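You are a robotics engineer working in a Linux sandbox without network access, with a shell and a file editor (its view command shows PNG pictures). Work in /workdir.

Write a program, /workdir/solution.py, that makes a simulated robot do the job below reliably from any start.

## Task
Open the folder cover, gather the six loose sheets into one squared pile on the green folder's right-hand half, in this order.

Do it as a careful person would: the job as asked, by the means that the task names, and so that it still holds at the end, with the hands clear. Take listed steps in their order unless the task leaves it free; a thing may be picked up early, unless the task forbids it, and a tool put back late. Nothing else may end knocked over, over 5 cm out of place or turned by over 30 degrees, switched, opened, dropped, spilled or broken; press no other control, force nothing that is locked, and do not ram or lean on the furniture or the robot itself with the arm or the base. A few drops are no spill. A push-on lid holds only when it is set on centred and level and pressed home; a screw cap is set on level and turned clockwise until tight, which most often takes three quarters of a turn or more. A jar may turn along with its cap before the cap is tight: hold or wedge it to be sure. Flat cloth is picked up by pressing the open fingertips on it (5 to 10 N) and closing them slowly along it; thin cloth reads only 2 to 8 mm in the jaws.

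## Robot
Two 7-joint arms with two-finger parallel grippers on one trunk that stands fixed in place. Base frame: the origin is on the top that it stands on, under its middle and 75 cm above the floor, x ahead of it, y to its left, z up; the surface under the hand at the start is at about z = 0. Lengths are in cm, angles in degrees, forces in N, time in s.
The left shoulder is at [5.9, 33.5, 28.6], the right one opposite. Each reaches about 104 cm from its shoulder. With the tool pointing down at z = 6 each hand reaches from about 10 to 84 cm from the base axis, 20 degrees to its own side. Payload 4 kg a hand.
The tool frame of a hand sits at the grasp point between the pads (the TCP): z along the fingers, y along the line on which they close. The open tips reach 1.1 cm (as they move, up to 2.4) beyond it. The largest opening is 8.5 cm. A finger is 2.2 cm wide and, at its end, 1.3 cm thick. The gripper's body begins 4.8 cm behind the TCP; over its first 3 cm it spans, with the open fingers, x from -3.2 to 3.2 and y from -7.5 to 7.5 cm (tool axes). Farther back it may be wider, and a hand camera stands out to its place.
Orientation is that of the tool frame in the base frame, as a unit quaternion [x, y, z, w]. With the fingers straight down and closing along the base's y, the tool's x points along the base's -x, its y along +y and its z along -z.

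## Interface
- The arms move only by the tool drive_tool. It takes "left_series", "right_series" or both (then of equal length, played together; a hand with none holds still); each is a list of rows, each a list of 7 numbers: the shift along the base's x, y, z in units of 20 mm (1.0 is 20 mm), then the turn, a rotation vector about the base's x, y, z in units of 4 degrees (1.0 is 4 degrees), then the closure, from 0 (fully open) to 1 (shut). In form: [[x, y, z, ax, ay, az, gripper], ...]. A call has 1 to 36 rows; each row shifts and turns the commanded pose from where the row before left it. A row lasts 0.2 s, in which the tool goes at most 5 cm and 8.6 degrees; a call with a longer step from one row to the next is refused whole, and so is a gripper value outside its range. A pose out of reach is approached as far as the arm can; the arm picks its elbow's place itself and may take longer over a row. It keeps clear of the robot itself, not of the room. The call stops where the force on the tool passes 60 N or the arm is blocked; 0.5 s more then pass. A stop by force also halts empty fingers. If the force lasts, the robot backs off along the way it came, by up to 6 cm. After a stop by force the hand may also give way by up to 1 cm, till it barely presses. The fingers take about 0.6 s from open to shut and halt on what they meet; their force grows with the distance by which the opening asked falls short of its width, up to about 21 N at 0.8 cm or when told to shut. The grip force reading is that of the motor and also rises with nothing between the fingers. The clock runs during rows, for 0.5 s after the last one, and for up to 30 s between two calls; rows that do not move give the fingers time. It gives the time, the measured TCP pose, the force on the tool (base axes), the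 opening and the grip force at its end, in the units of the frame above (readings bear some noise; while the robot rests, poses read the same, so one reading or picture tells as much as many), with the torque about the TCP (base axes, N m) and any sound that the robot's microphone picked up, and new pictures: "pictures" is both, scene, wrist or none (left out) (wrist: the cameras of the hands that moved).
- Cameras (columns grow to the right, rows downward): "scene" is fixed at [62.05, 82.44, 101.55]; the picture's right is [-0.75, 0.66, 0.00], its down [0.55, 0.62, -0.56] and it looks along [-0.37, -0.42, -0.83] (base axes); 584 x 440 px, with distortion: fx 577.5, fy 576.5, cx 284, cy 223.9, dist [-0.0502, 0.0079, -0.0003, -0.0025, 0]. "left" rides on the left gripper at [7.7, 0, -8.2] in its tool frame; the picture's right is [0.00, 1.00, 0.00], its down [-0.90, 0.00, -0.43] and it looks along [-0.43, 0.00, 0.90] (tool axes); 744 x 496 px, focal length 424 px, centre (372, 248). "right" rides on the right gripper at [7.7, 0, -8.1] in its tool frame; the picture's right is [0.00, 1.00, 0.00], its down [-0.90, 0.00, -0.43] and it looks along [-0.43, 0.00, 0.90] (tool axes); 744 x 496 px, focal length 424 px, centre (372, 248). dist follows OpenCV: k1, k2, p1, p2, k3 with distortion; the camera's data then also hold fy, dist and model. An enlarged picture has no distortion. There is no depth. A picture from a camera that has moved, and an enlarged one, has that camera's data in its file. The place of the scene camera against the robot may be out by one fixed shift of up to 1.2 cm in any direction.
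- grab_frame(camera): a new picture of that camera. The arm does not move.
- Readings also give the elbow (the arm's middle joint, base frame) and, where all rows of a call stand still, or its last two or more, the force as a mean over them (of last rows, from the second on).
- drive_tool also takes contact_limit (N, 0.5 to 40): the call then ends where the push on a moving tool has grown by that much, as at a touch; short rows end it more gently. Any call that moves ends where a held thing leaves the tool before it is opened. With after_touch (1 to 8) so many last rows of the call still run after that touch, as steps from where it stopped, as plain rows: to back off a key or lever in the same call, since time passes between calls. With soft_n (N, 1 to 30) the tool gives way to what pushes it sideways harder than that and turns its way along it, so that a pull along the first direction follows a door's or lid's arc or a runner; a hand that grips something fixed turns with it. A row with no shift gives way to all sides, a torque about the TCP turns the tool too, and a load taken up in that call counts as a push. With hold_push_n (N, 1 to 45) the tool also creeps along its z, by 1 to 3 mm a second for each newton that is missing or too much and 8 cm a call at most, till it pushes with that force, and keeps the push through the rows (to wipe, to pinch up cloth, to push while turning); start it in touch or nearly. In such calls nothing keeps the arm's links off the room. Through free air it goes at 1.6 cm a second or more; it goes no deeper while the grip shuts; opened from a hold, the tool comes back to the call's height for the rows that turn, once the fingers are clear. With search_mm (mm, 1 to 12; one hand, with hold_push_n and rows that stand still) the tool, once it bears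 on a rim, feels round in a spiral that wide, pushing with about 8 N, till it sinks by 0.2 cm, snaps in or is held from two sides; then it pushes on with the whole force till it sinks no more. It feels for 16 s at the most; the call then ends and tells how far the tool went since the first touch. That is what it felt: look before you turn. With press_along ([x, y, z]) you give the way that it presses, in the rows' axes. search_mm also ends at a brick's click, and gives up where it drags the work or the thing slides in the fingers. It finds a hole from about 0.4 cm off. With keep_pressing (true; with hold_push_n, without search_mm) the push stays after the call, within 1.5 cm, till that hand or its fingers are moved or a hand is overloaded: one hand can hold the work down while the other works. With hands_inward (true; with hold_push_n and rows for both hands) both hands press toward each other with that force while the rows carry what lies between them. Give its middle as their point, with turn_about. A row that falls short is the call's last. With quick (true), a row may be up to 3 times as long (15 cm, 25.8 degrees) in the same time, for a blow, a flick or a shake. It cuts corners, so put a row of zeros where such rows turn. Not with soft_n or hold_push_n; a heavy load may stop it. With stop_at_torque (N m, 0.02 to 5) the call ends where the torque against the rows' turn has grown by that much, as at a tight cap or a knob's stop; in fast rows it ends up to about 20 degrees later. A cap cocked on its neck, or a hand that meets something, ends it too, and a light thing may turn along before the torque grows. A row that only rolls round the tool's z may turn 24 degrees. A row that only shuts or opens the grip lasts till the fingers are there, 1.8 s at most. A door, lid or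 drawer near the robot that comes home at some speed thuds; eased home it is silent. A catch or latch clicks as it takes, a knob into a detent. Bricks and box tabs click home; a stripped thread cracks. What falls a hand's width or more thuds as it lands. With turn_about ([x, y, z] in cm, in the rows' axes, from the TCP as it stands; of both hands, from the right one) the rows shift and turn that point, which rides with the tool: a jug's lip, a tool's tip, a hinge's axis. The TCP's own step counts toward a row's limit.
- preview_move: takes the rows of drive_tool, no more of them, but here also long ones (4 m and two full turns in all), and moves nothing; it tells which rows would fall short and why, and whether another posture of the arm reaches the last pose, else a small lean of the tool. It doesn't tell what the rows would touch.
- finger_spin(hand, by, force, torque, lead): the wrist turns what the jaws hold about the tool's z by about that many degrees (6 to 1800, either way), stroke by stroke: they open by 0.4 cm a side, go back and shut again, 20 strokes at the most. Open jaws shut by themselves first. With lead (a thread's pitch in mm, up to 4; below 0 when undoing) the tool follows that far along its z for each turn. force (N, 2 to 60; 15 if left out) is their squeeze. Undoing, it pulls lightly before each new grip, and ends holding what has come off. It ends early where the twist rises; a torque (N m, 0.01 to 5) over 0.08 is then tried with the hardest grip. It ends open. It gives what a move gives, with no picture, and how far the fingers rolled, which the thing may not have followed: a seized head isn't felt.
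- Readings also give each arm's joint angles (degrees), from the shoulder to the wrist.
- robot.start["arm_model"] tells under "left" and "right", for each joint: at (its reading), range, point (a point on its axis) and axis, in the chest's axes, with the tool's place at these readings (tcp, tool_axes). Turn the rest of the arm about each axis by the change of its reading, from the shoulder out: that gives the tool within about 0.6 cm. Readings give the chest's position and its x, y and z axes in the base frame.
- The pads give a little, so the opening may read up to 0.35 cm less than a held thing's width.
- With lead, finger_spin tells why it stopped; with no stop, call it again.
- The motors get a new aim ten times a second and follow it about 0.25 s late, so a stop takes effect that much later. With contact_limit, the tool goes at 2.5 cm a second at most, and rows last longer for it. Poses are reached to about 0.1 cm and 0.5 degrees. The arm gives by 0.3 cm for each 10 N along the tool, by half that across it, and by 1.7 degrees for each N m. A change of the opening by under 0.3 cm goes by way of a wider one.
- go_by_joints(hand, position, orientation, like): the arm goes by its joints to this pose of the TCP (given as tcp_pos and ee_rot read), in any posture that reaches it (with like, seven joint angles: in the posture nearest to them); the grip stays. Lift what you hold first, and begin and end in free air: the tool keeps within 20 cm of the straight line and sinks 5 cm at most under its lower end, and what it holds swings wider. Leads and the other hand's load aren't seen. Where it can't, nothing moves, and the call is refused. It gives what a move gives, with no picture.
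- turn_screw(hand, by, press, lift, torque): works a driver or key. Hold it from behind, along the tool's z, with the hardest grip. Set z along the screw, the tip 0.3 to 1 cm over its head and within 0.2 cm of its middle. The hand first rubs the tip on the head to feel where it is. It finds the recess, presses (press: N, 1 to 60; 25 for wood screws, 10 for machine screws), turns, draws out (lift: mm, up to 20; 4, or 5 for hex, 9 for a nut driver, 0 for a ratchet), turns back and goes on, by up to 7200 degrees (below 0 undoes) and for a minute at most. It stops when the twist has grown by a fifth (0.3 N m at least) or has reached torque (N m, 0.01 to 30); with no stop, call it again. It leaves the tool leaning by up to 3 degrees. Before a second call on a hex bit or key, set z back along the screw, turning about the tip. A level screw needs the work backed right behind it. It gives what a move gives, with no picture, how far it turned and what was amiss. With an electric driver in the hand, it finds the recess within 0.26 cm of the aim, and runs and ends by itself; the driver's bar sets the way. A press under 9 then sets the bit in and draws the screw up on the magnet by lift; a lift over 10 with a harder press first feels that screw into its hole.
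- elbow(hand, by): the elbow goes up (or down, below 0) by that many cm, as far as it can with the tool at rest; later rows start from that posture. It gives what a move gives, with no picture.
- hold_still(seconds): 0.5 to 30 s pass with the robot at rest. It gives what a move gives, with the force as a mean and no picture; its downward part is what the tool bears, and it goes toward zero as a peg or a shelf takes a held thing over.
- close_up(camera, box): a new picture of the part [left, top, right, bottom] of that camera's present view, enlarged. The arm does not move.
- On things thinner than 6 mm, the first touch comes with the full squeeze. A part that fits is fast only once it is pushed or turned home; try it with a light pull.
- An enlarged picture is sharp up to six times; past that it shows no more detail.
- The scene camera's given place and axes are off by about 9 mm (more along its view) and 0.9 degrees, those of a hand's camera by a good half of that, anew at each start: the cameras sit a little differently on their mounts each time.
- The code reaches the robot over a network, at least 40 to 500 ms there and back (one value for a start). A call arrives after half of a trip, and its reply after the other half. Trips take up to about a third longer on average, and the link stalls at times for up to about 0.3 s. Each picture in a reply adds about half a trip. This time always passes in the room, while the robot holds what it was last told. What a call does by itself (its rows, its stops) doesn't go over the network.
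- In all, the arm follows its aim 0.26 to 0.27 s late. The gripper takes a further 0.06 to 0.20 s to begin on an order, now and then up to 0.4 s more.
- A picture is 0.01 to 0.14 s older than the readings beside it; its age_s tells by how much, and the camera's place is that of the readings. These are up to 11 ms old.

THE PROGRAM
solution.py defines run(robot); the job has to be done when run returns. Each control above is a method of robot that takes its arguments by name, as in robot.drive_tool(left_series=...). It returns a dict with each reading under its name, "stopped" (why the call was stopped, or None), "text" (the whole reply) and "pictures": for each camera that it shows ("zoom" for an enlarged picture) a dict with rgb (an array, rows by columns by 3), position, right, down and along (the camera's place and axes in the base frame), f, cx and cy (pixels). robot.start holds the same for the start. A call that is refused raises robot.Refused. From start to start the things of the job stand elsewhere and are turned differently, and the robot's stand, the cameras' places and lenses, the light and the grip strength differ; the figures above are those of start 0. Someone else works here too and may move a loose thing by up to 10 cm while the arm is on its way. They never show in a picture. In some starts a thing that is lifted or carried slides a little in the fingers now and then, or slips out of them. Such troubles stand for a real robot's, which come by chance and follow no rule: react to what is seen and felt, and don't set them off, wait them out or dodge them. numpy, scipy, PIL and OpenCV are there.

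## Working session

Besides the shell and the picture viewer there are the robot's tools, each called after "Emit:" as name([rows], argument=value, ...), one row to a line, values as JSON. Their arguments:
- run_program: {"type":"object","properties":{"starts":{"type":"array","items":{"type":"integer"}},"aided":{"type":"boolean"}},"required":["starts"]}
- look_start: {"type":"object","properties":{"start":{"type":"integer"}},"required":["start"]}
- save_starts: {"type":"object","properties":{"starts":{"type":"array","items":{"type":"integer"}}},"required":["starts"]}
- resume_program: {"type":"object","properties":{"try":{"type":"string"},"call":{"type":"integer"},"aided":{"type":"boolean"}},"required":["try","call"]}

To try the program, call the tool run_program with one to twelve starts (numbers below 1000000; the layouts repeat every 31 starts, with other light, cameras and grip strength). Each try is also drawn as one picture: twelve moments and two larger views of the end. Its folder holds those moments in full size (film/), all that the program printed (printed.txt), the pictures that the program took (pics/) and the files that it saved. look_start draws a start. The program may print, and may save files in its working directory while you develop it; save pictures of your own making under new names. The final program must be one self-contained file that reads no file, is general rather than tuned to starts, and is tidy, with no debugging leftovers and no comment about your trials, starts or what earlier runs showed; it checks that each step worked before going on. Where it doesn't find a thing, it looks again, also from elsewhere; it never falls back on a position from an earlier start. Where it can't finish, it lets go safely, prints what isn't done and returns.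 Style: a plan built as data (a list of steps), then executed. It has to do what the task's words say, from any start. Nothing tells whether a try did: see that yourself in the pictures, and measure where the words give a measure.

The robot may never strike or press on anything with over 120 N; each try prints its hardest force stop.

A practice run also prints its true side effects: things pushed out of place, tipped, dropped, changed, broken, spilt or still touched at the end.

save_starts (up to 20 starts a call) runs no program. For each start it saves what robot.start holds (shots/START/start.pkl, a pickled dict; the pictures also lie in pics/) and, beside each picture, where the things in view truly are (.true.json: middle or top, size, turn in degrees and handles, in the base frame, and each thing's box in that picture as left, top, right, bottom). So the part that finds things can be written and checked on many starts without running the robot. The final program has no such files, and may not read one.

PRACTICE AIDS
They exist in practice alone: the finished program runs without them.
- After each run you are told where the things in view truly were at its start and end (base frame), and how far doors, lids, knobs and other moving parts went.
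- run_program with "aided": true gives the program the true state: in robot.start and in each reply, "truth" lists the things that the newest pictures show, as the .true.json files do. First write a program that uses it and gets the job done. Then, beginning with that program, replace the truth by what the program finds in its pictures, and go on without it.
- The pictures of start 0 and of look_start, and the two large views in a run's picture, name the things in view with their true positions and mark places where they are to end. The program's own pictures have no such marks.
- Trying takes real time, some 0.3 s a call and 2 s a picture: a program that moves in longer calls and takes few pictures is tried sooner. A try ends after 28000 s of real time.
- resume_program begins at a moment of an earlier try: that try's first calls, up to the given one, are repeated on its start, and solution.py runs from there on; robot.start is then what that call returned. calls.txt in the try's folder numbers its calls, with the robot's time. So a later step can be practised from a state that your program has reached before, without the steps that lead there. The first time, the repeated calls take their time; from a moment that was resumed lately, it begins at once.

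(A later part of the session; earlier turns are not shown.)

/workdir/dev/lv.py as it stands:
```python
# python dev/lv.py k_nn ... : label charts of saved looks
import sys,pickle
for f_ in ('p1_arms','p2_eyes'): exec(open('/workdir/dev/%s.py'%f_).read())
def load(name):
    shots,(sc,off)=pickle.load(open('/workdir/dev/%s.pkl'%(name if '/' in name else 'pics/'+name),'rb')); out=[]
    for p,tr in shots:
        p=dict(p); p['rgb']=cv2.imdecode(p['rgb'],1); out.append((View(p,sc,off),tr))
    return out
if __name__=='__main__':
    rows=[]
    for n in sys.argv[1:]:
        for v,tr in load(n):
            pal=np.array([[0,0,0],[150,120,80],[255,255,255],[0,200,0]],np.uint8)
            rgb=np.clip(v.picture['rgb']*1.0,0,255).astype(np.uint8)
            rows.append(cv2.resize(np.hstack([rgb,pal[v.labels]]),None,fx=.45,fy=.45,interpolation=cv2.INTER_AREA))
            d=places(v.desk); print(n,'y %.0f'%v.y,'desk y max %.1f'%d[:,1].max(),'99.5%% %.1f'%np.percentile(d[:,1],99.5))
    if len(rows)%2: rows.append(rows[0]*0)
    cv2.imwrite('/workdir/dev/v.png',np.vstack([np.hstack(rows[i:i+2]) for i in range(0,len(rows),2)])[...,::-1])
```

Emit:
run_program(starts=[25,2,6,28,15,7], aided=true)

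```text
start 25: the program ran to its end; ended at 599 s after 220 calls; force stops 0; side effects: none; picture: runs/037_start25/film.png
truly, at the start (base frame, cm): folder cover middle [22.5, 59.9, 0.4], turned to -0.3 degrees (shut 0.0, open 180.0); sheet of paper middle [42.8, 31.5, 0.0]; sheet of paper middle [46.6, 16.7, 0.0]; sheet of paper middle [47.9, -4.7, 0.0]; sheet of paper middle [48.2, 5.4, 0.1]; sheet of paper middle [38.0, 23.5, 0.1]; sheet of paper middle [37.9, 2.8, 0.1]; green folder middle [22.5, 59.3, 0.3], turned -91.0 degrees; right monitor screen middle [42.0, -24.8, 25.2], turned to 1.6 degrees (shut 0.0, open 12.0); right monitor tilt joint middle [41.8, -27.7, 26.2], turned to 0.0 degrees (shut -5.0, open 22.0); right monitor height slide middle [43.0, -29.6, 26.2], slid to 4.67 (shut 0.0, open 10.0)
truly, at the end (base frame, cm): folder cover middle [36.4, 52.8, 0.3], turned to 179.0 degrees (shut 0.0, open 180.0); sheet of paper middle [37.3, 29.4, 0.3]; sheet of paper middle [37.3, 29.4, 0.3]; green folder middle [37.2, 28.9, 0.3], turned -88.0 degrees; right monitor screen middle [42.0, -24.8, 25.2], turned to 1.6 degrees (shut 0.0, open 12.0); right mouse cord middle [37.0, -26.4, 1.3]; right monitor tilt joint middle [41.8, -27.7, 26.2], turned to 0.0 degrees (shut -5.0, open 22.0); paper clip middle [45.3, -21.2, 1.2], turned 177.0 degrees; right monitor height slide middle [43.0, -29.6, 26.2], slid to 4.67 (shut 0.0, open 10.0); right monitor middle [43.2, -26.9, 17.3], turned 177.0 degrees; left monitor power key middle [62.6, 42.7, 12.5], slid to -0.0 (shut 0.0, open 0.2); mouse cord plug middle [42.8, -28.9, 1.5], turned -4.0 degrees; left monitor brighter key middle [62.4, 45.3, 12.5], slid to -0.0 (shut 0.0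, open 0.2)
truly, parts that move: folder cover turns from 0 (shut) to 180 (open) degrees: -0.3 at the start, -0.3 to -0.3 on the way, -0.3 at the end; right monitor screen turns from 0 (shut) to 12 (open) degrees: 1.6 at the start, 1.6 to 1.6 on the way, 1.6 at the end; right monitor tilt joint turns from -5 (shut) to 22 (open) degrees: 0 at the start, 0 to 0 on the way, 0 at the end; right monitor height slide slides from 0 (shut) to 100 (open) mm: 46.7 at the start, 46.7 to 46.7 on the way, 46.7 at the end; left monitor screen turns from 0 (shut) to 12 (open) degrees: 0 at the start, 0 to 0 on the way, 0 at the end; left monitor tilt joint turns from -5 (shut) to 22 (open) degrees: 1.7 at the start, 1.7 to 1.7 on the way, 1.7 at the end; left monitor brighter key slides from 0 (shut) to 2 (open) mm: -0 at the start, -0 to -0 on the way, -0 at the end; left monitor dimmer key slides from 0 (shut) to 2 (open) mm: -0 at the start, -0 to -0 on the way, -0 at the end
log 2

start 2: the program ran to its end; ended at 910 s after 356 calls; force stops 0; side effects: none; picture: runs/037_start2/film.png
truly, at the start (base frame, cm): folder cover middle [28.9, 64.9, 0.4], turned to -0.3 degrees (shut 0.0, open 180.0); sheet of paper middle [47.8, 36.5, 0.0]; sheet of paper middle [51.6, 21.7, 0.0]; sheet of paper middle [52.9, 0.3, 0.0]; sheet of paper middle [53.2, 10.4, 0.1]; sheet of paper middle [43.0, 28.5, 0.1]; sheet of paper middle [42.9, 7.8, 0.1]; green folder middle [28.4, 65.2, 0.3], turned 147.0 degrees; right monitor screen middle [47.0, -19.8, 25.2], turned to 1.6 degrees (shut 0.0, open 12.0); right monitor dimmer key middle [29.7, -16.9, 11.8], slid to -0.0 (shut 0.0, open 0.2); right monitor brighter key middle [27.5, -16.8, 11.7], slid to -0.0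 (shut 0.0, open 0.2); right monitor middle [48.2, -21.9, 17.3], turned 177.0 degrees; left monitor screen middle [68.5, 70.4, 25.3], turned to 0.0 degrees (shut 0.0, open 12.0); left monitor dimmer key middle [67.3, 52.5, 12.5], slid to -0.0 (shut 0.0, open 0.2); left monitor brighter key middle [67.4, 50.3, 12.5], slid to -0.0 (shut 0.0, open 0.2); left monitor power key middle [67.6, 47.7, 12.5], slid to -0.0 (shut 0.0, open 0.2)
truly, at the end (base frame, cm): folder cover middle [37.9, 50.9, 0.3], turned to 179.0 degrees (shut 0.0, open 180.0); sheet of paper middle [37.9, 27.9, 0.1]; sheet of paper middle [37.9, 27.9, 0.2]; sheet of paper middle [37.9, 27.9, 0.2]; sheet of paper middle [37.9, 27.9, 0.3]; sheet of paper middle [37.9, 27.8, 0.3]; green folder middle [37.8, 27.0, 0.3], turned -90.0 degrees; right monitor power key middle [24.9, -16.7, 11.6], slid to -0.0 (shut 0.0, open 0.2); right monitor brighter key middle [27.5, -16.8, 11.7], slid to -0.0 (shut 0.0, open 0.2); right monitor dimmer key middle [29.7, -16.9, 11.8], slid to -0.0 (shut 0.0, open 0.2); right mouse cord middle [42.0, -21.4, 1.3]; right monitor screen middle [47.0, -19.8, 25.2], turned to 1.6 degrees (shut 0.0, open 12.0); right monitor middle [48.2, -21.9, 17.3], turned 177.0 degrees; paper clip middle [50.3, -16.2, 1.2], turned 177.0 degrees; mouse cord plug middle [47.8, -23.8, 1.5], turned -4.0 degrees
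truly, parts that move: folder cover turns from 0 (shut) to 180 (open) degrees: -0.3 at the start, -0.3 to -0.3 on the way, -0.3 at the end; right monitor screen turns from 0 (shut) to 12 (open) degrees: 1.6 at the start, 1.6 to 1.6 on the way, 1.6 at the end; right monitor dimmer key slides from 0 (shut) to 2 (open) mm: -0 at the start, -0 to -0 on the way, -0 at the end; right monitor brighter key slides from 0 (shut) to 2 (open) mm: -0 at the start, -0 to -0 on the way, -0 at the end; left monitor screen turns from 0 (shut) to 12 (open) degrees: 0 at the start, 0 to 0 on the way, 0 at the end; left monitor dimmer key slides from 0 (shut) to 2 (open) mm: -0 at the start, -0 to -0 on the way, -0 at the end; left monitor brighter key slides from 0 (shut) to 2 (open) mm: -0 at the start, -0 to -0 on the way, -0 at the end; left monitor power key slides from 0 (shut) to 2 (open) mm: -0 at the start, -0 to -0 on the way, -0 at the end
log 0

start 6: the program ran to its end; ended at 706 s after 245 calls; force stops 0; side effects: none; picture: runs/037_start6/film.png
truly, at the start (base frame, cm): folder cover middle [32.6, 37.4, 0.4], turned to -0.3 degrees (shut 0.0, open 180.0); sheet of paper middle [42.8, 11.5, 0.0]; sheet of paper middle [46.6, -3.3, 0.0]; sheet of paper middle [47.9, -24.7, 0.0]; sheet of paper middle [48.2, -14.6, 0.1]; sheet of paper middle [38.0, 3.5, 0.1]; sheet of paper middle [37.9, -17.2, 0.1]; green folder middle [32.1, 37.8, 0.3], turned 149.0 degrees; left monitor screen middle [63.5, 45.4, 25.3], turned to 0.0 degrees (shut 0.0, open 12.0); left monitor power key middle [62.6, 22.7, 12.5], slid to -0.0 (shut 0.0, open 0.2); left monitor tilt joint middle [66.5, 45.6, 26.2], turned to 1.7 degrees (shut -5.0, open 22.0); left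 monitor brighter key middle [62.4, 25.3, 12.5], slid to -0.0 (shut 0.0, open 0.2); left monitor dimmer key middle [62.3, 27.5, 12.5], slid to -0.0 (shut 0.0, open 0.2); left monitor height slide middle [69.2, 46.1, 26.3], slid to 4.82 (shut 0.0, open 10.0); left key middle [70.1, -0.7, 4.1], slid to -0.0 (shut 0.0, open 0.3); right ctrl key middle [70.1, 1.9, 4.1], slid to -0.0 (shut 0.0, open 0.3)
truly, at the end (base frame, cm): folder cover middle [35.2, 47.1, 0.3], turned to 179.0 degrees (shut 0.0, open 180.0); sheet of paper middle [36.0, 23.7, 0.1]; sheet of paper middle [36.0, 23.6, 0.2]; sheet of paper middle [36.1, 23.7, 0.2]; sheet of paper middle [36.0, 23.6, 0.3]; sheet of paper middle [36.0, 23.6, 0.3]; green folder middle [35.9, 23.2, 0.3], turned -88.0 degrees; left monitor brighter key middle [62.4, 25.3, 12.5], slid to -0.0 (shut 0.0, open 0.2); left monitor dimmer key middle [62.3, 27.5, 12.5], slid to -0.0 (shut 0.0, open 0.2); left monitor screen middle [63.5, 45.4, 25.3], turned to 0.0 degrees (shut 0.0, open 12.0); left monitor tilt joint middle [66.5, 45.6, 26.2], turned to 1.7 degrees (shut -5.0, open 22.0); left monitor height slide middle [69.2, 46.1, 26.3], slid to 4.82 (shut 0.0, open 10.0)
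truly, parts that move: folder cover turns from 0 (shut) to 180 (open) degrees: -0.3 at the start, -0.3 to -0.3 on the way, -0.3 at the end; left monitor screen turns from 0 (shut) to 12 (open) degrees: 0 at the start, 0 to 0 on the way, 0 at the end; left monitor power key slides from 0 (shut) to 2 (open) mm: -0 at the start, -0 to -0 on the way, -0 at the end; left monitor tilt joint turns from -5 (shut) to 22 (open) degrees: 1.7 at the start, 1.7 to 1.7 on the way, 1.7 at the end; left monitor brighter key slides from 0 (shut) to 2 (open) mm: -0 at the start, -0 to -0 on the way, -0 at the end; left monitor dimmer key slides from 0 (shut) to 2 (open) mm: -0 at the start, -0 to -0 on the way, -0 at the end; left monitor height slide slides from 0 (shut) to 100 (open) mm: 48.2 at the start, 48.2 to 48.2 on the way, 48.2 at the end; left key slides from 0 (shut) to 3 (open) mm: -0 at the start, -0 to -0 on the way, -0 at the end
log 5

start 28: the program ran to its end; ended at 942 s after 345 calls; force stops 0; side effects: none; picture: runs/037_start28/film.png
truly, at the start (base frame, cm): folder cover middle [31.1, 37.6, 0.4], turned to -0.3 degrees (shut 0.0, open 180.0); sheet of paper middle [37.8, 11.5, 0.0]; sheet of paper middle [41.6, -3.3, 0.0]; sheet of paper middle [42.9, -24.7, 0.0]; sheet of paper middle [43.2, -14.6, 0.1]; sheet of paper middle [33.0, 3.5, 0.1]; sheet of paper middle [32.9, -17.2, 0.1]; green folder middle [31.1, 38.2, 0.3], turned 96.0 degrees; left monitor screen middle [58.5, 45.4, 25.3], turned to 0.0 degrees (shut 0.0, open 12.0); left monitor tilt joint middle [61.5, 45.6, 26.2], turned to 1.7 degrees (shut -5.0, open 22.0); left monitor height slide middle [64.2, 46.1, 26.3], slid to 4.82 (shut 0.0, open 10.0); left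 monitor power key middle [57.6, 22.7, 12.5], slid to -0.0 (shut 0.0, open 0.2); left monitor brighter key middle [57.4, 25.3, 12.5], slid to -0.0 (shut 0.0, open 0.2); left monitor dimmer key middle [57.3, 27.5, 12.5], slid to -0.0 (shut 0.0, open 0.2); left monitor middle [62.3, 46.0, 17.3], turned -87.0 degrees; sym key middle [65.1, 6.6, 4.1], slid to -0.0 (shut 0.0, open 0.3)
truly, at the end (base frame, cm): folder cover middle [35.6, 45.6, 0.3], turned to 179.0 degrees (shut 0.0, open 180.0); sheet of paper middle [36.1, 22.2, 0.2]; sheet of paper middle [36.0, 22.2, 0.3]; sheet of paper middle [36.1, 22.2, 0.3]; green folder middle [35.9, 21.7, 0.3], turned -89.0 degrees; left monitor screen middle [58.5, 45.4, 25.3], turned to 0.0 degrees (shut 0.0, open 12.0); left monitor tilt joint middle [61.5, 45.6, 26.2], turned to 1.7 degrees (shut -5.0, open 22.0); left monitor power key middle [57.6, 22.7, 12.5], slid to -0.0 (shut 0.0, open 0.2); left monitor brighter key middle [57.4, 25.3, 12.5], slid to -0.0 (shut 0.0, open 0.2); left monitor dimmer key middle [57.3, 27.5, 12.5], slid to -0.0 (shut 0.0, open 0.2); left monitor height slide middle [64.2, 46.1, 26.3], slid to 4.82 (shut 0.0, open 10.0)
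truly, parts that move: folder cover turns from 0 (shut) to 180 (open) degrees: -0.3 at the start, -0.3 to -0.3 on the way, -0.3 at the end; left monitor screen turns from 0 (shut) to 12 (open) degrees: 0 at the start, 0 to 0 on the way, 0 at the end; left monitor tilt joint turns from -5 (shut) to 22 (open) degrees: 1.7 at the start, 1.7 to 1.7 on the way, 1.7 at the end; left monitor height slide slides from 0 (shut) to 100 (open) mm: 48.2 at the start, 48.2 to 48.2 on the way, 48.2 at the end; left monitor power key slides from 0 (shut) to 2 (open) mm: -0 at the start, -0 to -0 on the way, -0 at the end; left monitor brighter key slides from 0 (shut) to 2 (open) mm: -0 at the start, -0 to -0 on the way, -0 at the end; left monitor dimmer key slides from 0 (shut) to 2 (open) mm: -0 at the start, -0 to -0 on the way, -0 at the end; sym key slides from 0 (shut) to 3 (open) mm: -0 at the start, -0 to -0 on the way, -0 at the end
log 4

start 15: the program ran to its end; ended at 668 s after 242 calls; force stops 0; side effects: none; picture: runs/037_start15/film.png
truly, at the start (base frame, cm): folder cover middle [35.3, 42.9, 0.4], turned to -0.3 degrees (shut 0.0, open 180.0); sheet of paper middle [47.8, 11.5, 0.0]; sheet of paper middle [51.6, -3.3, 0.0]; sheet of paper middle [52.9, -24.7, 0.0]; sheet of paper middle [53.2, -14.6, 0.1]; sheet of paper middle [43.0, 3.5, 0.1]; sheet of paper middle [42.9, -17.2, 0.1]; green folder middle [35.0, 43.5, 0.3], turned 112.0 degrees; left monitor screen middle [68.5, 45.4, 25.3], turned to 0.0 degrees (shut 0.0, open 12.0); left monitor power key middle [67.6, 22.7, 12.5], slid to -0.0 (shut 0.0, open 0.2); left monitor brighter key middle [67.4, 25.3, 12.5], slid to -0.0 (shut 0.0, open 0.2); left monitor dimmer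 key middle [67.3, 27.5, 12.5], slid to -0.0 (shut 0.0, open 0.2)
truly, at the end (base frame, cm): folder cover middle [37.4, 46.8, 0.3], turned to 179.0 degrees (shut 0.0, open 180.0); sheet of paper middle [37.9, 23.2, 0.2]; sheet of paper middle [37.9, 23.2, 0.2]; sheet of paper middle [37.9, 23.2, 0.2]; sheet of paper middle [37.9, 23.2, 0.3]; sheet of paper middle [37.9, 23.2, 0.3]; green folder middle [37.7, 22.9, 0.3], turned -89.0 degrees; left monitor screen middle [68.5, 45.4, 25.3], turned to 0.0 degrees (shut 0.0, open 12.0); right monitor power key middle [24.9, -41.7, 11.6], slid to -0.0 (shut 0.0, open 0.2); right monitor brighter key middle [27.5, -41.8, 11.7], slid to -0.0 (shut 0.0, open 0.2)
truly, parts that move: folder cover turns from 0 (shut) to 180 (open) degrees: -0.3 at the start, -0.3 to -0.3 on the way, -0.3 at the end; left monitor screen turns from 0 (shut) to 12 (open) degrees: 0 at the start, 0 to 0 on the way, 0 at the end; left monitor power key slides from 0 (shut) to 2 (open) mm: -0 at the start, -0 to -0 on the way, -0 at the end; left monitor brighter key slides from 0 (shut) to 2 (open) mm: -0 at the start, -0 to -0 on the way, -0 at the end; left monitor dimmer key slides from 0 (shut) to 2 (open) mm: -0 at the start, -0 to -0 on the way, -0 at the end; right monitor power key slides from 0 (shut) to 2 (open) mm: -0 at the start, -0 to -0 on the way, -0 at the end; right monitor brighter key slides from 0 (shut) to 2 (open) mm: -0 at the start, -0 to -0 on the way, -0 at the end; right mouse right button slides from 0 (shut) to 1 (open) mm: -0 at the start, -0 to -0 on the way, -0 at the end
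log 1

start 7: the program ran to its end; ended at 693 s after 269 calls; force stops 0; side effects: none; picture: runs/037_start7/film.png
truly, at the start (base frame, cm): folder cover middle [32.5, 70.2, 0.4], turned to -0.3 degrees (shut 0.0, open 180.0); sheet of paper middle [47.8, 36.5, 0.0]; sheet of paper middle [51.6, 21.7, 0.0]; sheet of paper middle [52.9, 0.3, 0.0]; sheet of paper middle [53.2, 10.4, 0.1]; sheet of paper middle [43.0, 28.5, 0.1]; sheet of paper middle [42.9, 7.8, 0.1]; green folder middle [32.6, 69.6, 0.3], turned -78.0 degrees; right monitor screen middle [47.0, -19.8, 25.2], turned to 1.6 degrees (shut 0.0, open 12.0); computer tower middle [79.6, -5.0, 17.0], turned -92.0 degrees; right monitor middle [48.2, -21.9, 17.3], turned 177.0 degrees; paper clip middle [50.3, -16.2, 1.2], turned 177.0 degrees; keypad dot key middle [75.1, 14.4, 4.1], slid to -0.0 (shut 0.0, open 0.3); keypad zero key middle [75.1, 17.2, 4.1], slid to -0.0 (shut 0.0, open 0.3); keypad enter key middle [76.0, 12.5, 3.9], slid to -0.0 (shut 0.0, open 0.3); right mouse right button middle [54.4, -21.3, 3.3], slid to -0.0 (shut 0.0, open 0.1)
truly, at the end (base frame, cm): folder cover middle [35.5, 51.4, 0.3], turned to 179.0 degrees (shut 0.0, open 180.0); sheet of paper middle [35.8, 28.2, 0.2]; sheet of paper middle [35.7, 28.2, 0.2]; sheet of paper middle [35.8, 28.1, 0.2]; sheet of paper middle [35.7, 28.2, 0.3]; sheet of paper middle [35.7, 28.1, 0.3]; green folder middle [35.6, 27.4, 0.3], turned -90.0 degrees; right monitor power key middle [24.9, -16.7, 11.6], slid to -0.0 (shut 0.0, open 0.2); right monitor brighter key middle [27.5, -16.8, 11.7], slid to -0.0 (shut 0.0, open 0.2); right monitor dimmer key middle [29.7, -16.9, 11.8], slid to -0.0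 (shut 0.0, open 0.2); right mouse cord middle [42.0, -21.4, 1.3]; right monitor screen middle [47.0, -19.8, 25.2], turned to 1.6 degrees (shut 0.0, open 12.0); right monitor middle [48.2, -21.9, 17.3], turned 177.0 degrees; paper clip middle [50.3, -16.2, 1.2], turned 177.0 degrees; mouse cord plug middle [47.8, -23.9, 1.5], turned -4.0 degrees
truly, parts that move: folder cover turns from 0 (shut) to 180 (open) degrees: -0.3 at the start, -0.3 to -0.3 on the way, -0.3 at the end; right monitor screen turns from 0 (shut) to 12 (open) degrees: 1.6 at the start, 1.6 to 1.6 on the way, 1.6 at the end; keypad dot key slides from 0 (shut) to 3 (open) mm: -0 at the start, -0 to -0 on the way, -0 at the end; keypad zero key slides from 0 (shut) to 3 (open) mm: -0 at the start, -0 to -0 on the way, -0 at the end; keypad enter key slides from 0 (shut) to 3 (open) mm: -0 at the start, -0 to -0 on the way, -0 at the end; right mouse right button slides from 0 (shut) to 1 (open) mm: -0 at the start, -0 to -0 on the way, -0 at the end; left monitor power key slides from 0 (shut) to 2 (open) mm: -0 at the start, -0 to -0 on the way, -0 at the end; left monitor brighter key slides from 0 (shut) to 2 (open) mm: -0 at the start, -0 to -0 on the way, -0 at the end
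log 3
```

```bash
cd /workdir && for k in 0 1 2 3 4 5; do echo "== $k"; grep -v '^      true' dev/log$k.txt | cut -c1-170 | awk '/^Step/{s=substr($0,7,28); next} {printf "%s%s\n", (s?"[" s "]":""), $0; s=""}'; grep -c MON dev/log$k.txt; grep true dev/log$k.txt | tail -1; done
```

```text
== 0
start tcp [33.01, 49.79, 38.79]
  look 0 call 12 t35 F(27.4 65.2 a-123.5 shut) P(45.9 35.6 a8.9 o38.04) x26.6..67.1 y-11.1..48.9
[draw the farthest sheets in]  look 1 call 23 t61 F(27.3 65.4 a-123.5 shut) P(34.4 13.4 a-7.2 o29.02) x18.8..62.1 y-0.5..50.3
[push the sheets out of the w]  look 2 call 36 t101 F(27.6 65.4 a-123.4 shut) P(43.3 12.4 a-7.0 o16.12) x18.2..61.9 y-0.2..37.5
[clear a place for the folder]    STOP call 44 drive_tool stopped in row 3 (left hand): the held thing left the tool; the commanded pose is now the measured one
  look 3 call 51 t150 F(27.4 65.4 a-123.5 shut) P(40.5 10.1 a0.1 o8.26) x17.4..59.8 y-1.1..24.8
[turn the folder between the ]  look 4 call 66 t195 F(31.0 46.3 a10.9 shut) P(44.1 10.1 a0.1 o11.85) x17.2..59.6 y-1.1..24.9
[turn the folder between the ]  look 5 call 77 t220 F(33.6 45.3 a15.8 shut) P(38.1 13.4 a-0.5 o6.70) x17.4..59.6 y-1.0..24.8
[open the cover]  look 6 call 102 t284 F(33.7 46.7 a11.4 open) P(44.2 10.0 a0.1 o12.03) x17.4..59.8 y-1.2..24.9 ov0.0 rel(3.06 -38.06 a-11.3)
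[push the ends of the sheets ]    STOP call 110 drive_tool stopped in row 3 (left hand): the held thing left the tool; the commanded pose is now the measured one
  look 7 call 117 t322 F(33.6 46.9 a11.4 open) P(29.8 10.3 a0.2 o4.10) x14.1..47.9 y-1.0..24.9 ov0.0 rel(-11.06 -35.08 a-11.3)
[turn the sheets straight]  look 8 call 140 t391 F(33.8 46.9 a11.5 open) P(28.7 12.0 a-1.6 o4.08) x13.0..47.9 y1.0..23.0 ov0.0 rel(-11.91 -33.18 a-13.1)
Did not work: square the pile
[turn the folder between the ]  look 9 call 151 t414 F(33.3 45.7 a13.0 open) P(32.2 11.8 a-1.4 o4.14) x13.0..48.0 y1.0..23.1 ov0.0 rel(-8.67 -32.71 a-14.5)
[push the ends of the sheets ]  look 10 call 165 t448 F(33.4 45.6 a13.0 open) P(29.7 12.3 a-1.0 o3.67) x14.0..48.4 y1.1..23.0 ov0.0 rel(-11.07 -31.57 a-14.0)
[square the pile]  look 11 call 198 t533 F(33.9 45.5 a13.0 open) P(32.0 11.0 a-0.3 o0.36) x17.0..47.0 y0.3..22.0 ov0.0 rel(-9.58 -33.20 a-13.3)
[bring the pile over the fold]  look 12 call 216 t571 F(33.8 45.6 a13.0 open) P(31.9 22.2 a-0.2 o0.52) x16.9..46.9 y11.5..33.4 ov2.6 rel(-7.08 -22.33 a-13.1)
[slip the folder under the pi]  look 13 call 235 t616 F(36.6 28.3 a0.0 open) P(31.8 22.1 a-0.1 o0.57) x16.8..46.9 y11.5..33.2 ov16.6 rel(-4.78 -6.19 a-0.2)
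Did not work: slide the pile to the middle of the folder's right-hand half
[take the sheets off the fold]  look 14 call 253 t660 F(36.4 34.1 a4.4 open) P(32.4 11.3 a0.5 o0.54) x17.2..47.4 y0.4..22.3 ov1.0 rel(-5.77 -22.43 a-3.9)
[take the sheets off the fold]  look 15 call 269 t704 F(33.7 45.0 a14.6 open) P(31.7 11.2 a0.4 o0.50) x16.6..46.8 y0.3..21.9 ov0.0 rel(-10.51 -32.19 a-14.2)
[square the pile]  look 16 call 302 t788 F(34.3 44.8 a14.7 open) P(32.0 11.0 a-0.1 o0.24) x17.0..46.9 y0.3..21.6 ov0.0 rel(-10.83 -32.10 a-14.8)
[bring the pile over the fold]  look 17 call 320 t823 F(34.3 44.7 a14.7 open) P(33.1 21.3 a-0.2 o0.40) x18.1..48.1 y10.6..32.2 ov2.8 rel(-7.06 -22.39 a-14.9)
[slip the folder under the pi]  look 18 call 339 t868 F(37.8 27.3 a-0.5 open) P(32.9 21.1 a0.0 o0.45) x17.9..48.1 y10.5..32.0 ov16.4 rel(-4.78 -6.28 a0.5)
[slide the pile to the middle]  look 19 call 356 t910 F(38.2 27.1 a-0.3 open) P(38.1 27.7 a-0.4 o0.28) x23.2..53.0 y17.0..38.5 ov0.0 rel(-0.07 0.64 a-0.1)
Done: the cover is open and the squared pile lies on the folder's right-hand half.
1
      true F(37.8 27.0 a0.0 c179.0) P(37.9 27.9 a0.2) spread(0.00 0.15 a0.2) z0.4 n6 rel(0.10 0.91 a0.2)
== 1
start tcp [40.22, 48.09, 40.03]
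  look 0 call 8 t28 F(34.4 43.7 a-157.7 shut) P(46.7 11.1 a9.3 o38.56) x27.2..67.8 y-36.0..24.4
[draw the farthest sheets in]  look 1 call 20 t68 F(34.6 43.8 a-157.7 shut) P(43.4 -12.5 a-7.6 o32.54) x18.9..60.6 y-25.4..29.1
[push the sheets out of the w]  look 2 call 33 t112 F(34.5 43.7 a-157.7 shut) P(43.8 -0.7 a-7.8 o14.97) x18.9..60.9 y-13.5..23.3
[slide the folder clear of th]  look 3 call 50 t154 F(34.7 46.8 a-157.8 shut) P(43.9 -0.8 a-7.8 o15.02) x18.9..61.0 y-13.6..23.1
[clear a place for the folder]    STOP call 58 drive_tool stopped in row 3 (left hand): the held thing left the tool; the commanded pose is now the measured one
  look 4 call 65 t203 F(34.5 46.9 a-157.8 shut) P(44.1 3.2 a-1.0 o11.79) x17.4..60.0 y-8.1..18.8
[turn the folder between the ]  look 5 call 79 t250 F(32.7 40.5 a10.3 shut) P(38.8 7.6 a-0.3 o6.72) x17.1..59.9 y-8.1..18.9
[turn the folder between the ]  look 6 call 90 t277 F(33.4 39.1 a16.4 shut) P(44.1 3.1 a-0.9 o11.80) x17.2..59.9 y-8.2..18.6
[open the cover]  look 7 call 115 t340 F(33.9 40.3 a13.2 open) P(44.1 3.2 a-1.1 o11.72) x17.4..60.0 y-8.1..18.9 ov0.0 rel(1.42 -38.47 a-14.4)
[push the ends of the sheets ]    STOP call 123 drive_tool stopped in row 3 (left hand): the held thing left the tool; the commanded pose is now the measured one
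  look 8 call 130 t379 F(33.9 40.4 a13.2 open) P(30.5 7.9 a0.2 o5.93) x14.9..48.8 y-8.6..19.1 ov0.0 rel(-10.78 -30.83 a-13.0)
[turn the sheets straight]  look 9 call 153 t449 F(33.8 40.5 a13.2 open) P(30.1 6.0 a-0.1 o3.03) x14.5..48.0 y-4.9..16.8 ov0.0 rel(-11.48 -32.74 a-13.3)
[square the pile]    STOP call 160 drive_tool stopped in row 4 (right hand): the held thing left the tool; the commanded pose is now the measured one
    STOP call 169 drive_tool stopped in row 4 (left hand): the held thing left the tool; the commanded pose is now the measured one
  look 10 call 188 t538 F(34.0 40.0 a13.2 open) P(32.0 5.0 a-0.1 o0.14) x17.0..46.9 y-5.6..15.6 ov0.0 rel(-9.97 -33.62 a-13.3)
[bring the pile over the fold]  look 11 call 206 t575 F(34.0 39.7 a13.2 open) P(32.4 16.6 a0.3 o0.21) x17.4..47.2 y6.1..27.5 ov2.8 rel(-6.89 -22.08 a-12.9)
[slip the folder under the pi]  look 12 call 225 t622 F(37.6 23.1 a0.8 open) P(32.6 16.6 a0.0 o0.16) x17.6..47.5 y6.0..27.2 ov16.5 rel(-5.11 -6.35 a-0.7)
[slide the pile to the middle]  look 13 call 242 t668 F(37.4 22.9 a0.8 open) P(37.7 22.9 a0.6 o0.13) x22.8..52.6 y12.4..33.6 ov0.0 rel(0.23 0.05 a-0.2)
Done: the cover is open and the squared pile lies on the folder's right-hand half.
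1
      true F(37.7 22.9 a1.0 c179.0) P(37.9 23.2 a0.5) spread(0.05 0.05 a0.2) z0.4 n6 rel(0.25 0.26 a-0.5)
== 2
start tcp [17.02, 66.22, 42.04]
  look 0 call 12 t32 F(22.8 59.9 a-1.1 shut) P(47.1 -3.3 a-7.8 o37.04) x22.9..63.6 y-16.2..43.9
[draw the farthest sheets in]  look 1 call 25 t62 F(22.7 59.6 a-1.0 shut) P(42.0 7.5 a-7.8 o32.19) x18.5..59.2 y-5.5..49.4
[push the sheets out of the w]  look 2 call 40 t107 F(22.7 59.6 a-1.0 shut) P(42.1 7.5 a-7.9 o15.95) x18.6..59.5 y-5.5..32.9
[clear a place for the folder]    STOP call 48 drive_tool stopped in row 2 (left hand): the held thing left the tool; the commanded pose is now the measured one
  look 3 call 55 t159 F(22.7 59.6 a-1.1 shut) P(40.6 13.2 a0.1 o10.37) x15.2..56.9 y-2.5..24.8
[turn the folder between the ]  look 4 call 68 t189 F(33.3 45.1 a16.5 shut) P(40.8 13.4 a0.1 o10.60) x15.2..57.0 y-2.4..24.9
[open the cover]  look 5 call 93 t258 F(33.6 46.3 a13.2 open) P(40.6 9.0 a-1.3 o10.55) x15.2..57.0 y-2.5..24.8 ov0.0 rel(-1.70 -37.90 a-14.5)
[push the ends of the sheets ]    STOP call 101 drive_tool stopped in row 3 (left hand): the held thing left the tool; the commanded pose is now the measured one
  look 6 call 108 t298 F(33.6 46.3 a13.2 open) P(31.0 14.2 a-0.3 o6.12) x15.5..49.9 y-2.6..25.4 ov0.0 rel(-9.82 -30.72 a-13.5)
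[turn the sheets straight]    STOP call 116 drive_tool stopped in row 2 (left hand): the held thing left the tool; the commanded pose is now the measured one
  look 7 call 132 t372 F(33.4 46.2 a13.2 open) P(29.3 11.9 a-0.1 o4.13) x13.8..48.2 y1.0..22.6 ov0.0 rel(-11.91 -32.52 a-13.3)
[square the pile]    STOP call 139 drive_tool stopped in row 4 (right hand): the held thing left the tool; the commanded pose is now the measured one
  look 8 call 166 t464 F(33.4 45.4 a13.0 open) P(32.0 10.8 a0.2 o0.20) x17.0..46.9 y0.1..21.5 ov0.0 rel(-9.14 -33.44 a-12.8)
[bring the pile over the fold]  look 9 call 184 t503 F(33.1 45.4 a13.1 open) P(31.9 22.2 a0.7 o0.31) x16.9..46.9 y11.5..33.1 ov2.7 rel(-6.48 -22.25 a-12.4)
[slip the folder under the pi]  look 10 call 203 t552 F(37.2 28.8 a1.5 open) P(31.8 22.2 a0.4 o0.22) x16.9..46.9 y11.6..33.0 ov16.5 rel(-5.55 -6.41 a-1.1)
[slide the pile to the middle]  look 11 call 220 t598 F(37.1 28.5 a1.5 open) P(37.2 28.8 a1.6 o0.29) x22.1..52.5 y17.8..39.8 ov0.0 rel(0.12 0.30 a0.1)
Done: the cover is open and the squared pile lies on the folder's right-hand half.
1
      true F(37.2 28.9 a2.0 c179.0) P(37.3 29.4 a2.1) spread(0.05 0.08 a0.6) z0.4 n6 rel(0.13 0.50 a0.1)
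== 3
start tcp [33.07, 42.98, 46.57]
  look 0 call 12 t36 F(32.9 70.0 a12.4 shut) P(51.9 0.8 a-7.4 o39.11) x27.8..67.5 y-12.4..50.0
[draw the farthest sheets in]  look 1 call 25 t64 F(33.0 69.9 a12.3 shut) P(44.4 11.9 a-7.6 o33.54) x19.4..61.8 y-0.9..54.5
[push the sheets out of the w]  look 2 call 40 t107 F(32.9 69.8 a12.3 shut) P(44.6 12.1 a-7.4 o13.66) x19.6..61.6 y-0.6..34.8
[clear a place for the folder]    STOP call 48 drive_tool stopped in row 2 (left hand): the held thing left the tool; the commanded pose is now the measured one
  look 3 call 55 t155 F(33.0 70.0 a12.2 shut) P(45.2 13.2 a-0.3 o11.59) x18.6..61.0 y-1.4..24.6
[turn the folder between the ]  look 4 call 68 t181 F(33.3 45.5 a12.4 shut) P(45.5 13.4 a-0.2 o11.81) x18.6..61.0 y-1.2..24.8
[open the cover]  look 5 call 93 t245 F(33.6 46.6 a9.2 open) P(45.2 9.8 a-0.3 o11.82) x18.5..61.0 y-1.5..24.8 ov0.0 rel(5.61 -38.24 a-9.5)
[push the ends of the sheets ]    STOP call 101 drive_tool stopped in row 3 (left hand): the held thing left the tool; the commanded pose is now the measured one
  look 6 call 108 t284 F(33.5 46.8 a9.3 open) P(32.0 9.3 a-1.4 o5.26) x16.4..49.6 y-2.2..24.8 ov0.0 rel(-7.54 -36.81 a-10.7)
[turn the sheets straight]    STOP call 116 drive_tool stopped in row 2 (left hand): the held thing left the tool; the commanded pose is now the measured one
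  look 7 call 132 t359 F(33.4 46.8 a9.2 open) P(27.5 10.3 a-4.6 o2.75) x11.6..45.1 y-1.9..22.0 ov0.0 rel(-11.62 -35.06 a-13.8)
[turn the sheets straight]    STOP call 139 drive_tool stopped in row 4 (right hand): the held thing left the tool; the commanded pose is now the measured one
    SHORT call 140 left hand out of reach, approached as far as the arm can: row 2 (row 2: joint 4 at its end (1 is at the shoulder); short by 0.1 cm and 0.0 degrees)
  look 8 call 156 t434 F(33.5 46.7 a9.3 open) P(30.0 12.1 a0.5 o3.24) x11.9..45.6 y0.9..23.3 ov0.0 rel(-8.95 -33.60 a-8.8)
Did not work: square the pile
[turn the folder between the ]    STOP call 162 drive_tool stopped in row 2 (left hand): the held thing left the tool; the commanded pose is now the measured one
  look 9 call 168 t458 F(33.2 45.4 a11.4 open) P(27.9 11.9 a0.4 o3.09) x12.0..45.8 y1.0..23.3 ov0.0 rel(-11.80 -31.72 a-11.0)
[draw the sheets away from th]  look 10 call 180 t479 F(32.9 45.5 a11.5 open) P(35.1 12.3 a0.4 o3.36) x16.9..50.8 y0.9..23.1 ov0.0 rel(-4.44 -33.06 a-11.1)
[square the pile]    STOP call 188 drive_tool stopped in row 3 (left hand): the held thing left the tool; the commanded pose is now the measured one
    STOP call 196 drive_tool stopped in row 3 (left hand): the held thing left the tool; the commanded pose is now the measured one
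  look 11 call 215 t567 F(32.5 45.4 a11.4 open) P(32.0 11.0 a0.2 o0.29) x17.0..47.0 y0.3..21.5 ov0.0 rel(-7.30 -33.62 a-11.2)
[bring the pile over the fold]  look 12 call 233 t603 F(32.5 45.3 a11.3 open) P(30.5 22.0 a-0.2 o0.41) x15.5..45.4 y11.4..33.0 ov2.2 rel(-6.53 -22.51 a-11.5)
[slip the folder under the pi]  look 13 call 252 t650 F(35.4 28.4 a0.3 open) P(30.4 22.2 a0.1 o0.22) x15.5..45.5 y11.5..32.9 ov16.6 rel(-5.08 -6.16 a-0.1)
[slide the pile to the middle]  look 14 call 269 t692 F(35.4 28.0 a0.1 open) P(35.5 28.5 a0.2 o0.27) x20.4..50.5 y17.8..39.2 ov0.0 rel(0.07 0.57 a0.0)
Done: the cover is open and the squared pile lies on the folder's right-hand half.
1
      true F(35.6 27.4 a0.0 c179.0) P(35.7 28.2 a0.4) spread(0.20 0.12 a0.3) z0.4 n6 rel(0.12 0.79 a0.4)
== 4
start tcp [42.35, 46.38, 40.16]
    REFUSED go_by_joints it found no way there; nothing moved
  look 0 call 8 t37 F(30.4 37.8 a-174.9 shut) P(36.5 10.4 a9.0 o38.69) x17.0..57.6 y-37.0..23.6
[draw the farthest sheets in]  look 1 call 20 t76 F(30.6 37.7 a-174.8 shut) P(36.8 13.9 a9.3 o31.81) x17.5..58.2 y-26.2..27.1
[push the sheets out of the w]  look 2 call 33 t120 F(30.6 37.9 a-174.8 shut) P(42.0 -1.7 a-9.2 o16.82) x17.1..58.6 y-15.0..24.9
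[slide the folder clear of th]  look 3 call 50 t162 F(30.5 44.6 a-174.8 shut) P(42.0 -1.6 a-8.9 o16.85) x17.0..58.6 y-15.0..25.0
[clear a place for the folder]    STOP call 57 drive_tool stopped in row 4 (right hand): the held thing left the tool; the commanded pose is now the measured one
  look 4 call 65 t211 F(30.6 44.7 a-174.8 shut) P(40.4 2.6 a-0.5 o11.81) x13.9..56.5 y-8.7..19.0
[turn the folder between the ]  look 5 call 79 t257 F(32.9 37.9 a24.1 shut) P(40.4 7.2 a1.4 o11.45) x13.9..56.5 y-8.7..19.0
[turn the folder between the ]  look 6 call 90 t283 F(33.4 39.0 a11.9 shut) P(40.4 7.2 a1.1 o11.50) x13.9..56.5 y-8.6..19.0
[open the cover]  look 7 call 115 t347 F(33.6 39.4 a8.6 open) P(40.4 2.6 a-0.4 o11.76) x13.9..56.6 y-8.7..19.1 ov0.0 rel(1.24 -37.38 a-9.0)
[draw the sheets away from th]  look 8 call 128 t380 F(33.8 39.2 a8.5 open) P(34.2 6.9 a1.7 o5.81) x13.9..50.2 y-8.9..18.8 ov-7.8 rel(-4.42 -32.01 a-6.8)
[push the ends of the sheets ]  look 9 call 142 t418 F(33.5 39.3 a8.4 open) P(30.0 7.2 a0.8 o5.28) x14.4..49.0 y-8.5..19.0 ov-7.5 rel(-8.19 -31.33 a-7.6)
[push the ends of the sheets ]  look 10 call 156 t454 F(33.6 39.4 a8.4 open) P(30.2 2.9 a-1.0 o5.82) x14.5..48.9 y-8.5..19.0 ov-11.4 rel(-8.72 -35.56 a-9.4)
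[turn the sheets straight]  look 11 call 179 t525 F(33.6 39.3 a8.5 open) P(27.8 6.5 a-3.8 o4.71) x11.9..47.5 y-9.9..18.5 ov-7.4 rel(-10.58 -31.59 a-12.3)
[turn the sheets straight]  look 12 call 202 t596 F(33.5 39.2 a8.5 open) P(29.0 4.7 a0.6 o4.70) x13.4..48.5 y-6.2..16.1 ov-9.7 rel(-9.53 -33.48 a-7.9)
[square the pile]    STOP call 209 drive_tool stopped in row 4 (right hand): the held thing left the tool; the commanded pose is now the measured one
  look 13 call 236 t686 F(33.8 39.9 a8.4 open) P(32.0 5.0 a0.0 o0.39) x16.9..47.0 y-5.6..15.9 ov-10.1 rel(-6.93 -34.30 a-8.4)
[square the pile]  look 14 call 269 t774 F(34.3 40.0 a8.5 open) P(32.0 5.0 a-0.1 o0.14) x17.0..47.0 y-5.6..15.6 ov-10.1 rel(-7.47 -34.27 a-8.7)
[set the open folder beside t]  look 15 call 280 t799 F(33.3 39.2 a11.2 open) P(32.1 4.9 a-0.3 o0.12) x17.1..47.0 y-5.7..15.5 ov-8.8 rel(-7.88 -33.43 a-11.5)
[bring the pile over the fold]  look 16 call 298 t836 F(33.3 39.3 a11.1 open) P(30.9 16.1 a-0.2 o0.29) x15.9..45.9 y5.3..26.9 ov2.3 rel(-6.83 -22.34 a-11.3)
[slip the folder under the pi]  look 17 call 317 t883 F(36.1 22.3 a0.4 open) P(31.0 15.8 a-0.5 o0.16) x16.1..45.9 y5.1..26.6 ov16.5 rel(-5.06 -6.42 a-0.9)
[slide the pile to the middle]  look 18 call 334 t926 F(35.9 22.0 a-179.7 shut) P(36.0 22.4 a0.5 o0.16) x21.1..51.1 y11.8..33.1
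[slide the pile to the middle]    REFUSED go_by_joints it found no way there; nothing moved
Trouble: it found no way there; nothing moved
  look 19 call 343 t942 F(35.9 22.2 a0.4 open) P(36.1 22.3 a0.6 o0.29) x21.0..51.2 y11.6..33.2 ov0.0 rel(0.15 0.08 a0.2)
Done: the cover is open and the squared pile lies on the folder's right-hand half.
1
      true F(35.9 21.7 a1.0 c179.0) P(36.0 22.2 a0.9) spread(0.05 0.05 a0.3) z0.4 n6 rel(0.13 0.48 a-0.1)
== 5
start tcp [30.99, 33.98, 42.95]
  look 0 call 8 t27 F(32.4 38.1 a-121.2 shut) P(42.9 11.2 a9.3 o39.18) x23.2..64.2 y-36.5..24.5
[draw the farthest sheets in]  look 1 call 20 t68 F(32.3 38.1 a-121.2 shut) P(42.9 11.1 a9.7 o27.29) x18.8..61.4 y-25.4..24.4
[push the sheets out of the w]  look 2 call 33 t114 F(32.4 38.1 a-121.1 shut) P(43.9 11.3 a9.2 o15.75) x18.8..61.1 y-13.7..24.4
[slide the folder clear of th]  look 3 call 52 t164 F(32.5 50.3 a-121.3 shut) P(43.4 -0.9 a-7.7 o16.01) x18.5..61.0 y-13.7..24.4
[clear a place for the folder]    STOP call 59 drive_tool stopped in row 4 (right hand): the held thing left the tool; the commanded pose is now the measured one
  look 4 call 67 t215 F(32.6 50.3 a-121.3 shut) P(42.4 7.4 a0.2 o11.13) x16.4..57.9 y-8.1..18.8
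[turn the folder between the ]  look 5 call 82 t260 F(34.2 39.5 a11.4 shut) P(42.4 3.3 a0.1 o11.12) x16.4..57.9 y-7.9..18.9
[open the cover]  look 6 call 107 t327 F(34.6 40.2 a8.0 open) P(42.3 3.2 a-0.1 o10.94) x16.4..57.9 y-8.0..18.8 ov0.0 rel(2.41 -37.69 a-8.1)
[push the ends of the sheets ]    STOP call 115 drive_tool stopped in row 3 (left hand): the held thing left the tool; the commanded pose is now the measured one
  look 7 call 122 t368 F(34.7 40.3 a8.0 open) P(30.9 8.0 a0.3 o5.04) x15.4..49.8 y-7.6..19.3 ov0.0 rel(-8.19 -31.47 a-7.8)
[turn the sheets straight]  look 8 call 145 t443 F(34.6 40.3 a7.9 open) P(30.9 5.5 a0.8 o5.08) x15.2..50.9 y-5.0..16.9 ov0.0 rel(-8.49 -33.90 a-7.1)
[square the pile]    STOP call 152 drive_tool stopped in row 4 (right hand): the held thing left the tool; the commanded pose is now the measured one
  look 9 call 179 t542 F(34.1 39.1 a8.1 open) P(32.0 4.8 a0.3 o0.26) x17.0..46.9 y-5.9..15.6 ov0.0 rel(-6.96 -33.62 a-7.8)
[set the open folder beside t]    STOP call 185 drive_tool stopped in row 2 (left hand): the held thing left the tool; the commanded pose is now the measured one
  look 10 call 191 t569 F(33.2 39.1 a9.9 open) P(32.1 4.7 a0.4 o0.29) x17.2..47.0 y-6.0..15.6 ov0.0 rel(-6.99 -33.68 a-9.5)
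[bring the pile over the fold]  look 11 call 209 t608 F(33.2 38.9 a9.9 open) P(30.5 16.3 a0.6 o0.30) x15.4..45.5 y5.5..27.3 ov2.5 rel(-6.52 -21.84 a-9.3)
[slip the folder under the pi]  look 12 call 228 t658 F(35.9 22.8 a1.7 open) P(30.7 16.1 a0.4 o0.22) x15.8..45.8 y5.4..26.8 ov16.4 rel(-5.40 -6.54 a-1.2)
[slide the pile to the middle]  look 13 call 245 t705 F(35.9 22.6 a1.7 open) P(36.0 22.9 a2.1 o0.23) x20.6..51.1 y11.8..34.0 ov0.0 rel(0.08 0.26 a0.4)
Done: the cover is open and the squared pile lies on the folder's right-hand half.
1
      true F(35.9 23.2 a2.0 c179.0) P(36.0 23.6 a2.2) spread(0.10 0.12 a0.6) z0.4 n6 rel(0.16 0.42 a0.2)
```

```bash
cd /workdir && mkdir -p dev/keep37 && cp dev/pics/* dev/keep37/ && cp dev/log[0-5].txt dev/joints[0-5].txt dev/keep37/ && for k in 0 1 2 3 4 5; do echo "== $k"; grep -A1 ' look' dev/log$k.txt | grep -v '^--' | grep -E 'look|true' | awk '/look/{l=$2; match($0,/P\([^)]*\)/); p=substr($0,RSTART,RLENGTH); match($0,/o[0-9.]*\)/); o=substr($0,RSTART+1,RLENGTH-2)+0; next} o<1{match($0,/P\(.*/); print l,p,substr($0,RSTART,RLENGTH)}'; done; python dev/lv.py 4_18 4_19 0_13
```

```text
== 0
11 P(32.0 11.0 a-0.3 o0.36) P(32.4 10.9 a-0.1) spread(0.05 0.35 a0.6) z0.3 n6 rel(-9.64 -32.76 a-13.1)
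12 P(31.9 22.2 a-0.2 o0.52) P(32.4 22.2 a-0.0) spread(0.05 0.35 a0.4) z0.4 n6 rel(-7.03 -21.75 a-13.0)
13 P(31.8 22.1 a-0.1 o0.57) P(32.4 22.2 a-0.1) spread(0.05 0.35 a0.4) z0.4 n6 rel(-4.87 -5.53 a-0.1)
14 P(32.4 11.3 a0.5 o0.54) P(32.7 11.0 a0.8) spread(0.05 0.30 a1.2) z0.3 n6 rel(-6.19 -22.18 a-4.2)
15 P(31.7 11.2 a0.4 o0.50) P(32.3 10.7 a0.7) spread(0.05 0.35 a1.2) z0.3 n6 rel(-10.68 -31.98 a-14.3)
16 P(32.0 11.0 a-0.1 o0.24) P(31.8 11.0 a0.1) spread(0.05 0.15 a0.2) z0.3 n6 rel(-11.06 -31.58 a-14.9)
17 P(33.1 21.3 a-0.2 o0.40) P(33.0 21.5 a0.0) spread(0.05 0.15 a0.3) z0.4 n6 rel(-7.21 -21.73 a-15.0)
18 P(32.9 21.1 a0.0 o0.45) P(33.0 21.5 a0.2) spread(0.05 0.10 a0.2) z0.4 n6 rel(-4.81 -5.49 a0.2)
19 P(38.1 27.7 a-0.4 o0.28) P(37.9 27.9 a0.2) spread(0.00 0.15 a0.2) z0.4 n6 rel(0.10 0.91 a0.2)
== 1
10 P(32.0 5.0 a-0.1 o0.14) P(32.1 5.1 a-0.0) spread(0.05 0.05 a0.2) z0.3 n6 rel(-9.96 -33.53 a-13.0)
11 P(32.4 16.6 a0.3 o0.21) P(32.6 16.7 a0.1) spread(0.05 0.05 a0.4) z0.4 n6 rel(-6.92 -22.27 a-12.9)
12 P(32.6 16.6 a0.0 o0.16) P(32.6 16.7 a-0.0) spread(0.10 0.02 a0.1) z0.4 n6 rel(-5.19 -6.11 a-1.0)
13 P(37.7 22.9 a0.6 o0.13) P(37.9 23.2 a0.5) spread(0.05 0.05 a0.2) z0.4 n6 rel(0.25 0.26 a-0.5)
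== 2
8 P(32.0 10.8 a0.2 o0.20) P(32.1 11.5 a0.8) spread(0.05 0.05 a0.6) z0.3 n6 rel(-9.63 -33.09 a-13.2)
9 P(31.9 22.2 a0.7 o0.31) P(31.8 22.9 a0.9) spread(0.05 0.05 a0.6) z0.4 n6 rel(-7.11 -21.96 a-13.1)
10 P(31.8 22.2 a0.4 o0.22) P(31.9 22.8 a0.9) spread(0.05 0.05 a0.6) z0.4 n6 rel(-5.55 -5.79 a-1.1)
11 P(37.2 28.8 a1.6 o0.29) P(37.3 29.4 a2.1) spread(0.05 0.08 a0.6) z0.4 n6 rel(0.13 0.50 a0.1)
== 3
11 P(32.0 11.0 a0.2 o0.29) P(32.1 10.8 a0.2) spread(0.15 0.15 a0.4) z0.3 n6 rel(-7.09 -33.31 a-10.8)
12 P(30.5 22.0 a-0.2 o0.41) P(30.5 21.9 a0.1) spread(0.15 0.10 a0.2) z0.4 n6 rel(-6.53 -22.06 a-10.9)
13 P(30.4 22.2 a0.1 o0.22) P(30.6 21.9 a0.0) spread(0.15 0.10 a0.4) z0.4 n6 rel(-5.00 -5.49 a0.0)
14 P(35.5 28.5 a0.2 o0.27) P(35.7 28.2 a0.4) spread(0.20 0.12 a0.3) z0.4 n6 rel(0.12 0.79 a0.4)
== 4
13 P(32.0 5.0 a0.0 o0.39) P(32.1 5.0 a0.2) spread(0.20 0.15 a1.9) z0.3 n6 rel(-7.50 -33.82 a-8.8)
14 P(32.0 5.0 a-0.1 o0.14) P(32.0 4.7 a0.1) spread(0.05 0.05 a0.2) z0.3 n6 rel(-7.67 -34.15 a-8.9)
15 P(32.1 4.9 a-0.3 o0.12) P(32.0 4.7 a0.1) spread(0.05 0.05 a0.2) z0.3 n6 rel(-8.42 -33.20 a-11.9)
16 P(30.9 16.1 a-0.2 o0.29) P(30.9 15.8 a-0.0) spread(0.05 0.05 a0.4) z0.4 n6 rel(-7.19 -22.12 a-12.0)
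17 P(31.0 15.8 a-0.5 o0.16) P(30.9 15.7 a-0.1) spread(0.05 0.05 a0.2) z0.4 n6 rel(-5.08 -5.94 a-1.1)
18 P(36.0 22.4 a0.5 o0.16) P(36.0 22.2 a0.9) spread(0.05 0.05 a0.3) z0.4 n6
19 P(36.1 22.3 a0.6 o0.29) P(36.0 22.2 a0.9) spread(0.05 0.05 a0.3) z0.4 n6 rel(0.13 0.48 a-0.1)
== 5
9 P(32.0 4.8 a0.3 o0.26) P(32.1 5.8 a0.6) spread(0.05 0.15 a0.6) z0.3 n6 rel(-6.84 -33.47 a-7.4)
10 P(32.1 4.7 a0.4 o0.29) P(32.1 5.8 a0.6) spread(0.05 0.15 a0.6) z0.3 n6 rel(-7.00 -33.29 a-9.4)
11 P(30.5 16.3 a0.6 o0.30) P(30.7 16.9 a0.5) spread(0.07 0.15 a0.6) z0.4 n6 rel(-6.48 -22.10 a-9.5)
12 P(30.7 16.1 a0.4 o0.22) P(30.7 16.9 a0.5) spread(0.10 0.15 a0.6) z0.4 n6 rel(-5.44 -6.10 a-1.5)
13 P(36.0 22.9 a2.1 o0.23) P(36.0 23.6 a2.2) spread(0.10 0.12 a0.6) z0.4 n6 rel(0.16 0.42 a0.2)
4_18 y 30 desk y max 64.0 99.5% 63.4
4_18 y 16 desk y max 40.0 99.5% 36.9
4_19 y 23 desk y max 64.1 99.5% 63.4
0_13 y 53 desk y max 89.0 99.5% 88.1
0_13 y 35 desk y max 88.8 99.5% 87.1
0_13 y 22 desk y max 77.0 99.5% 74.6
```

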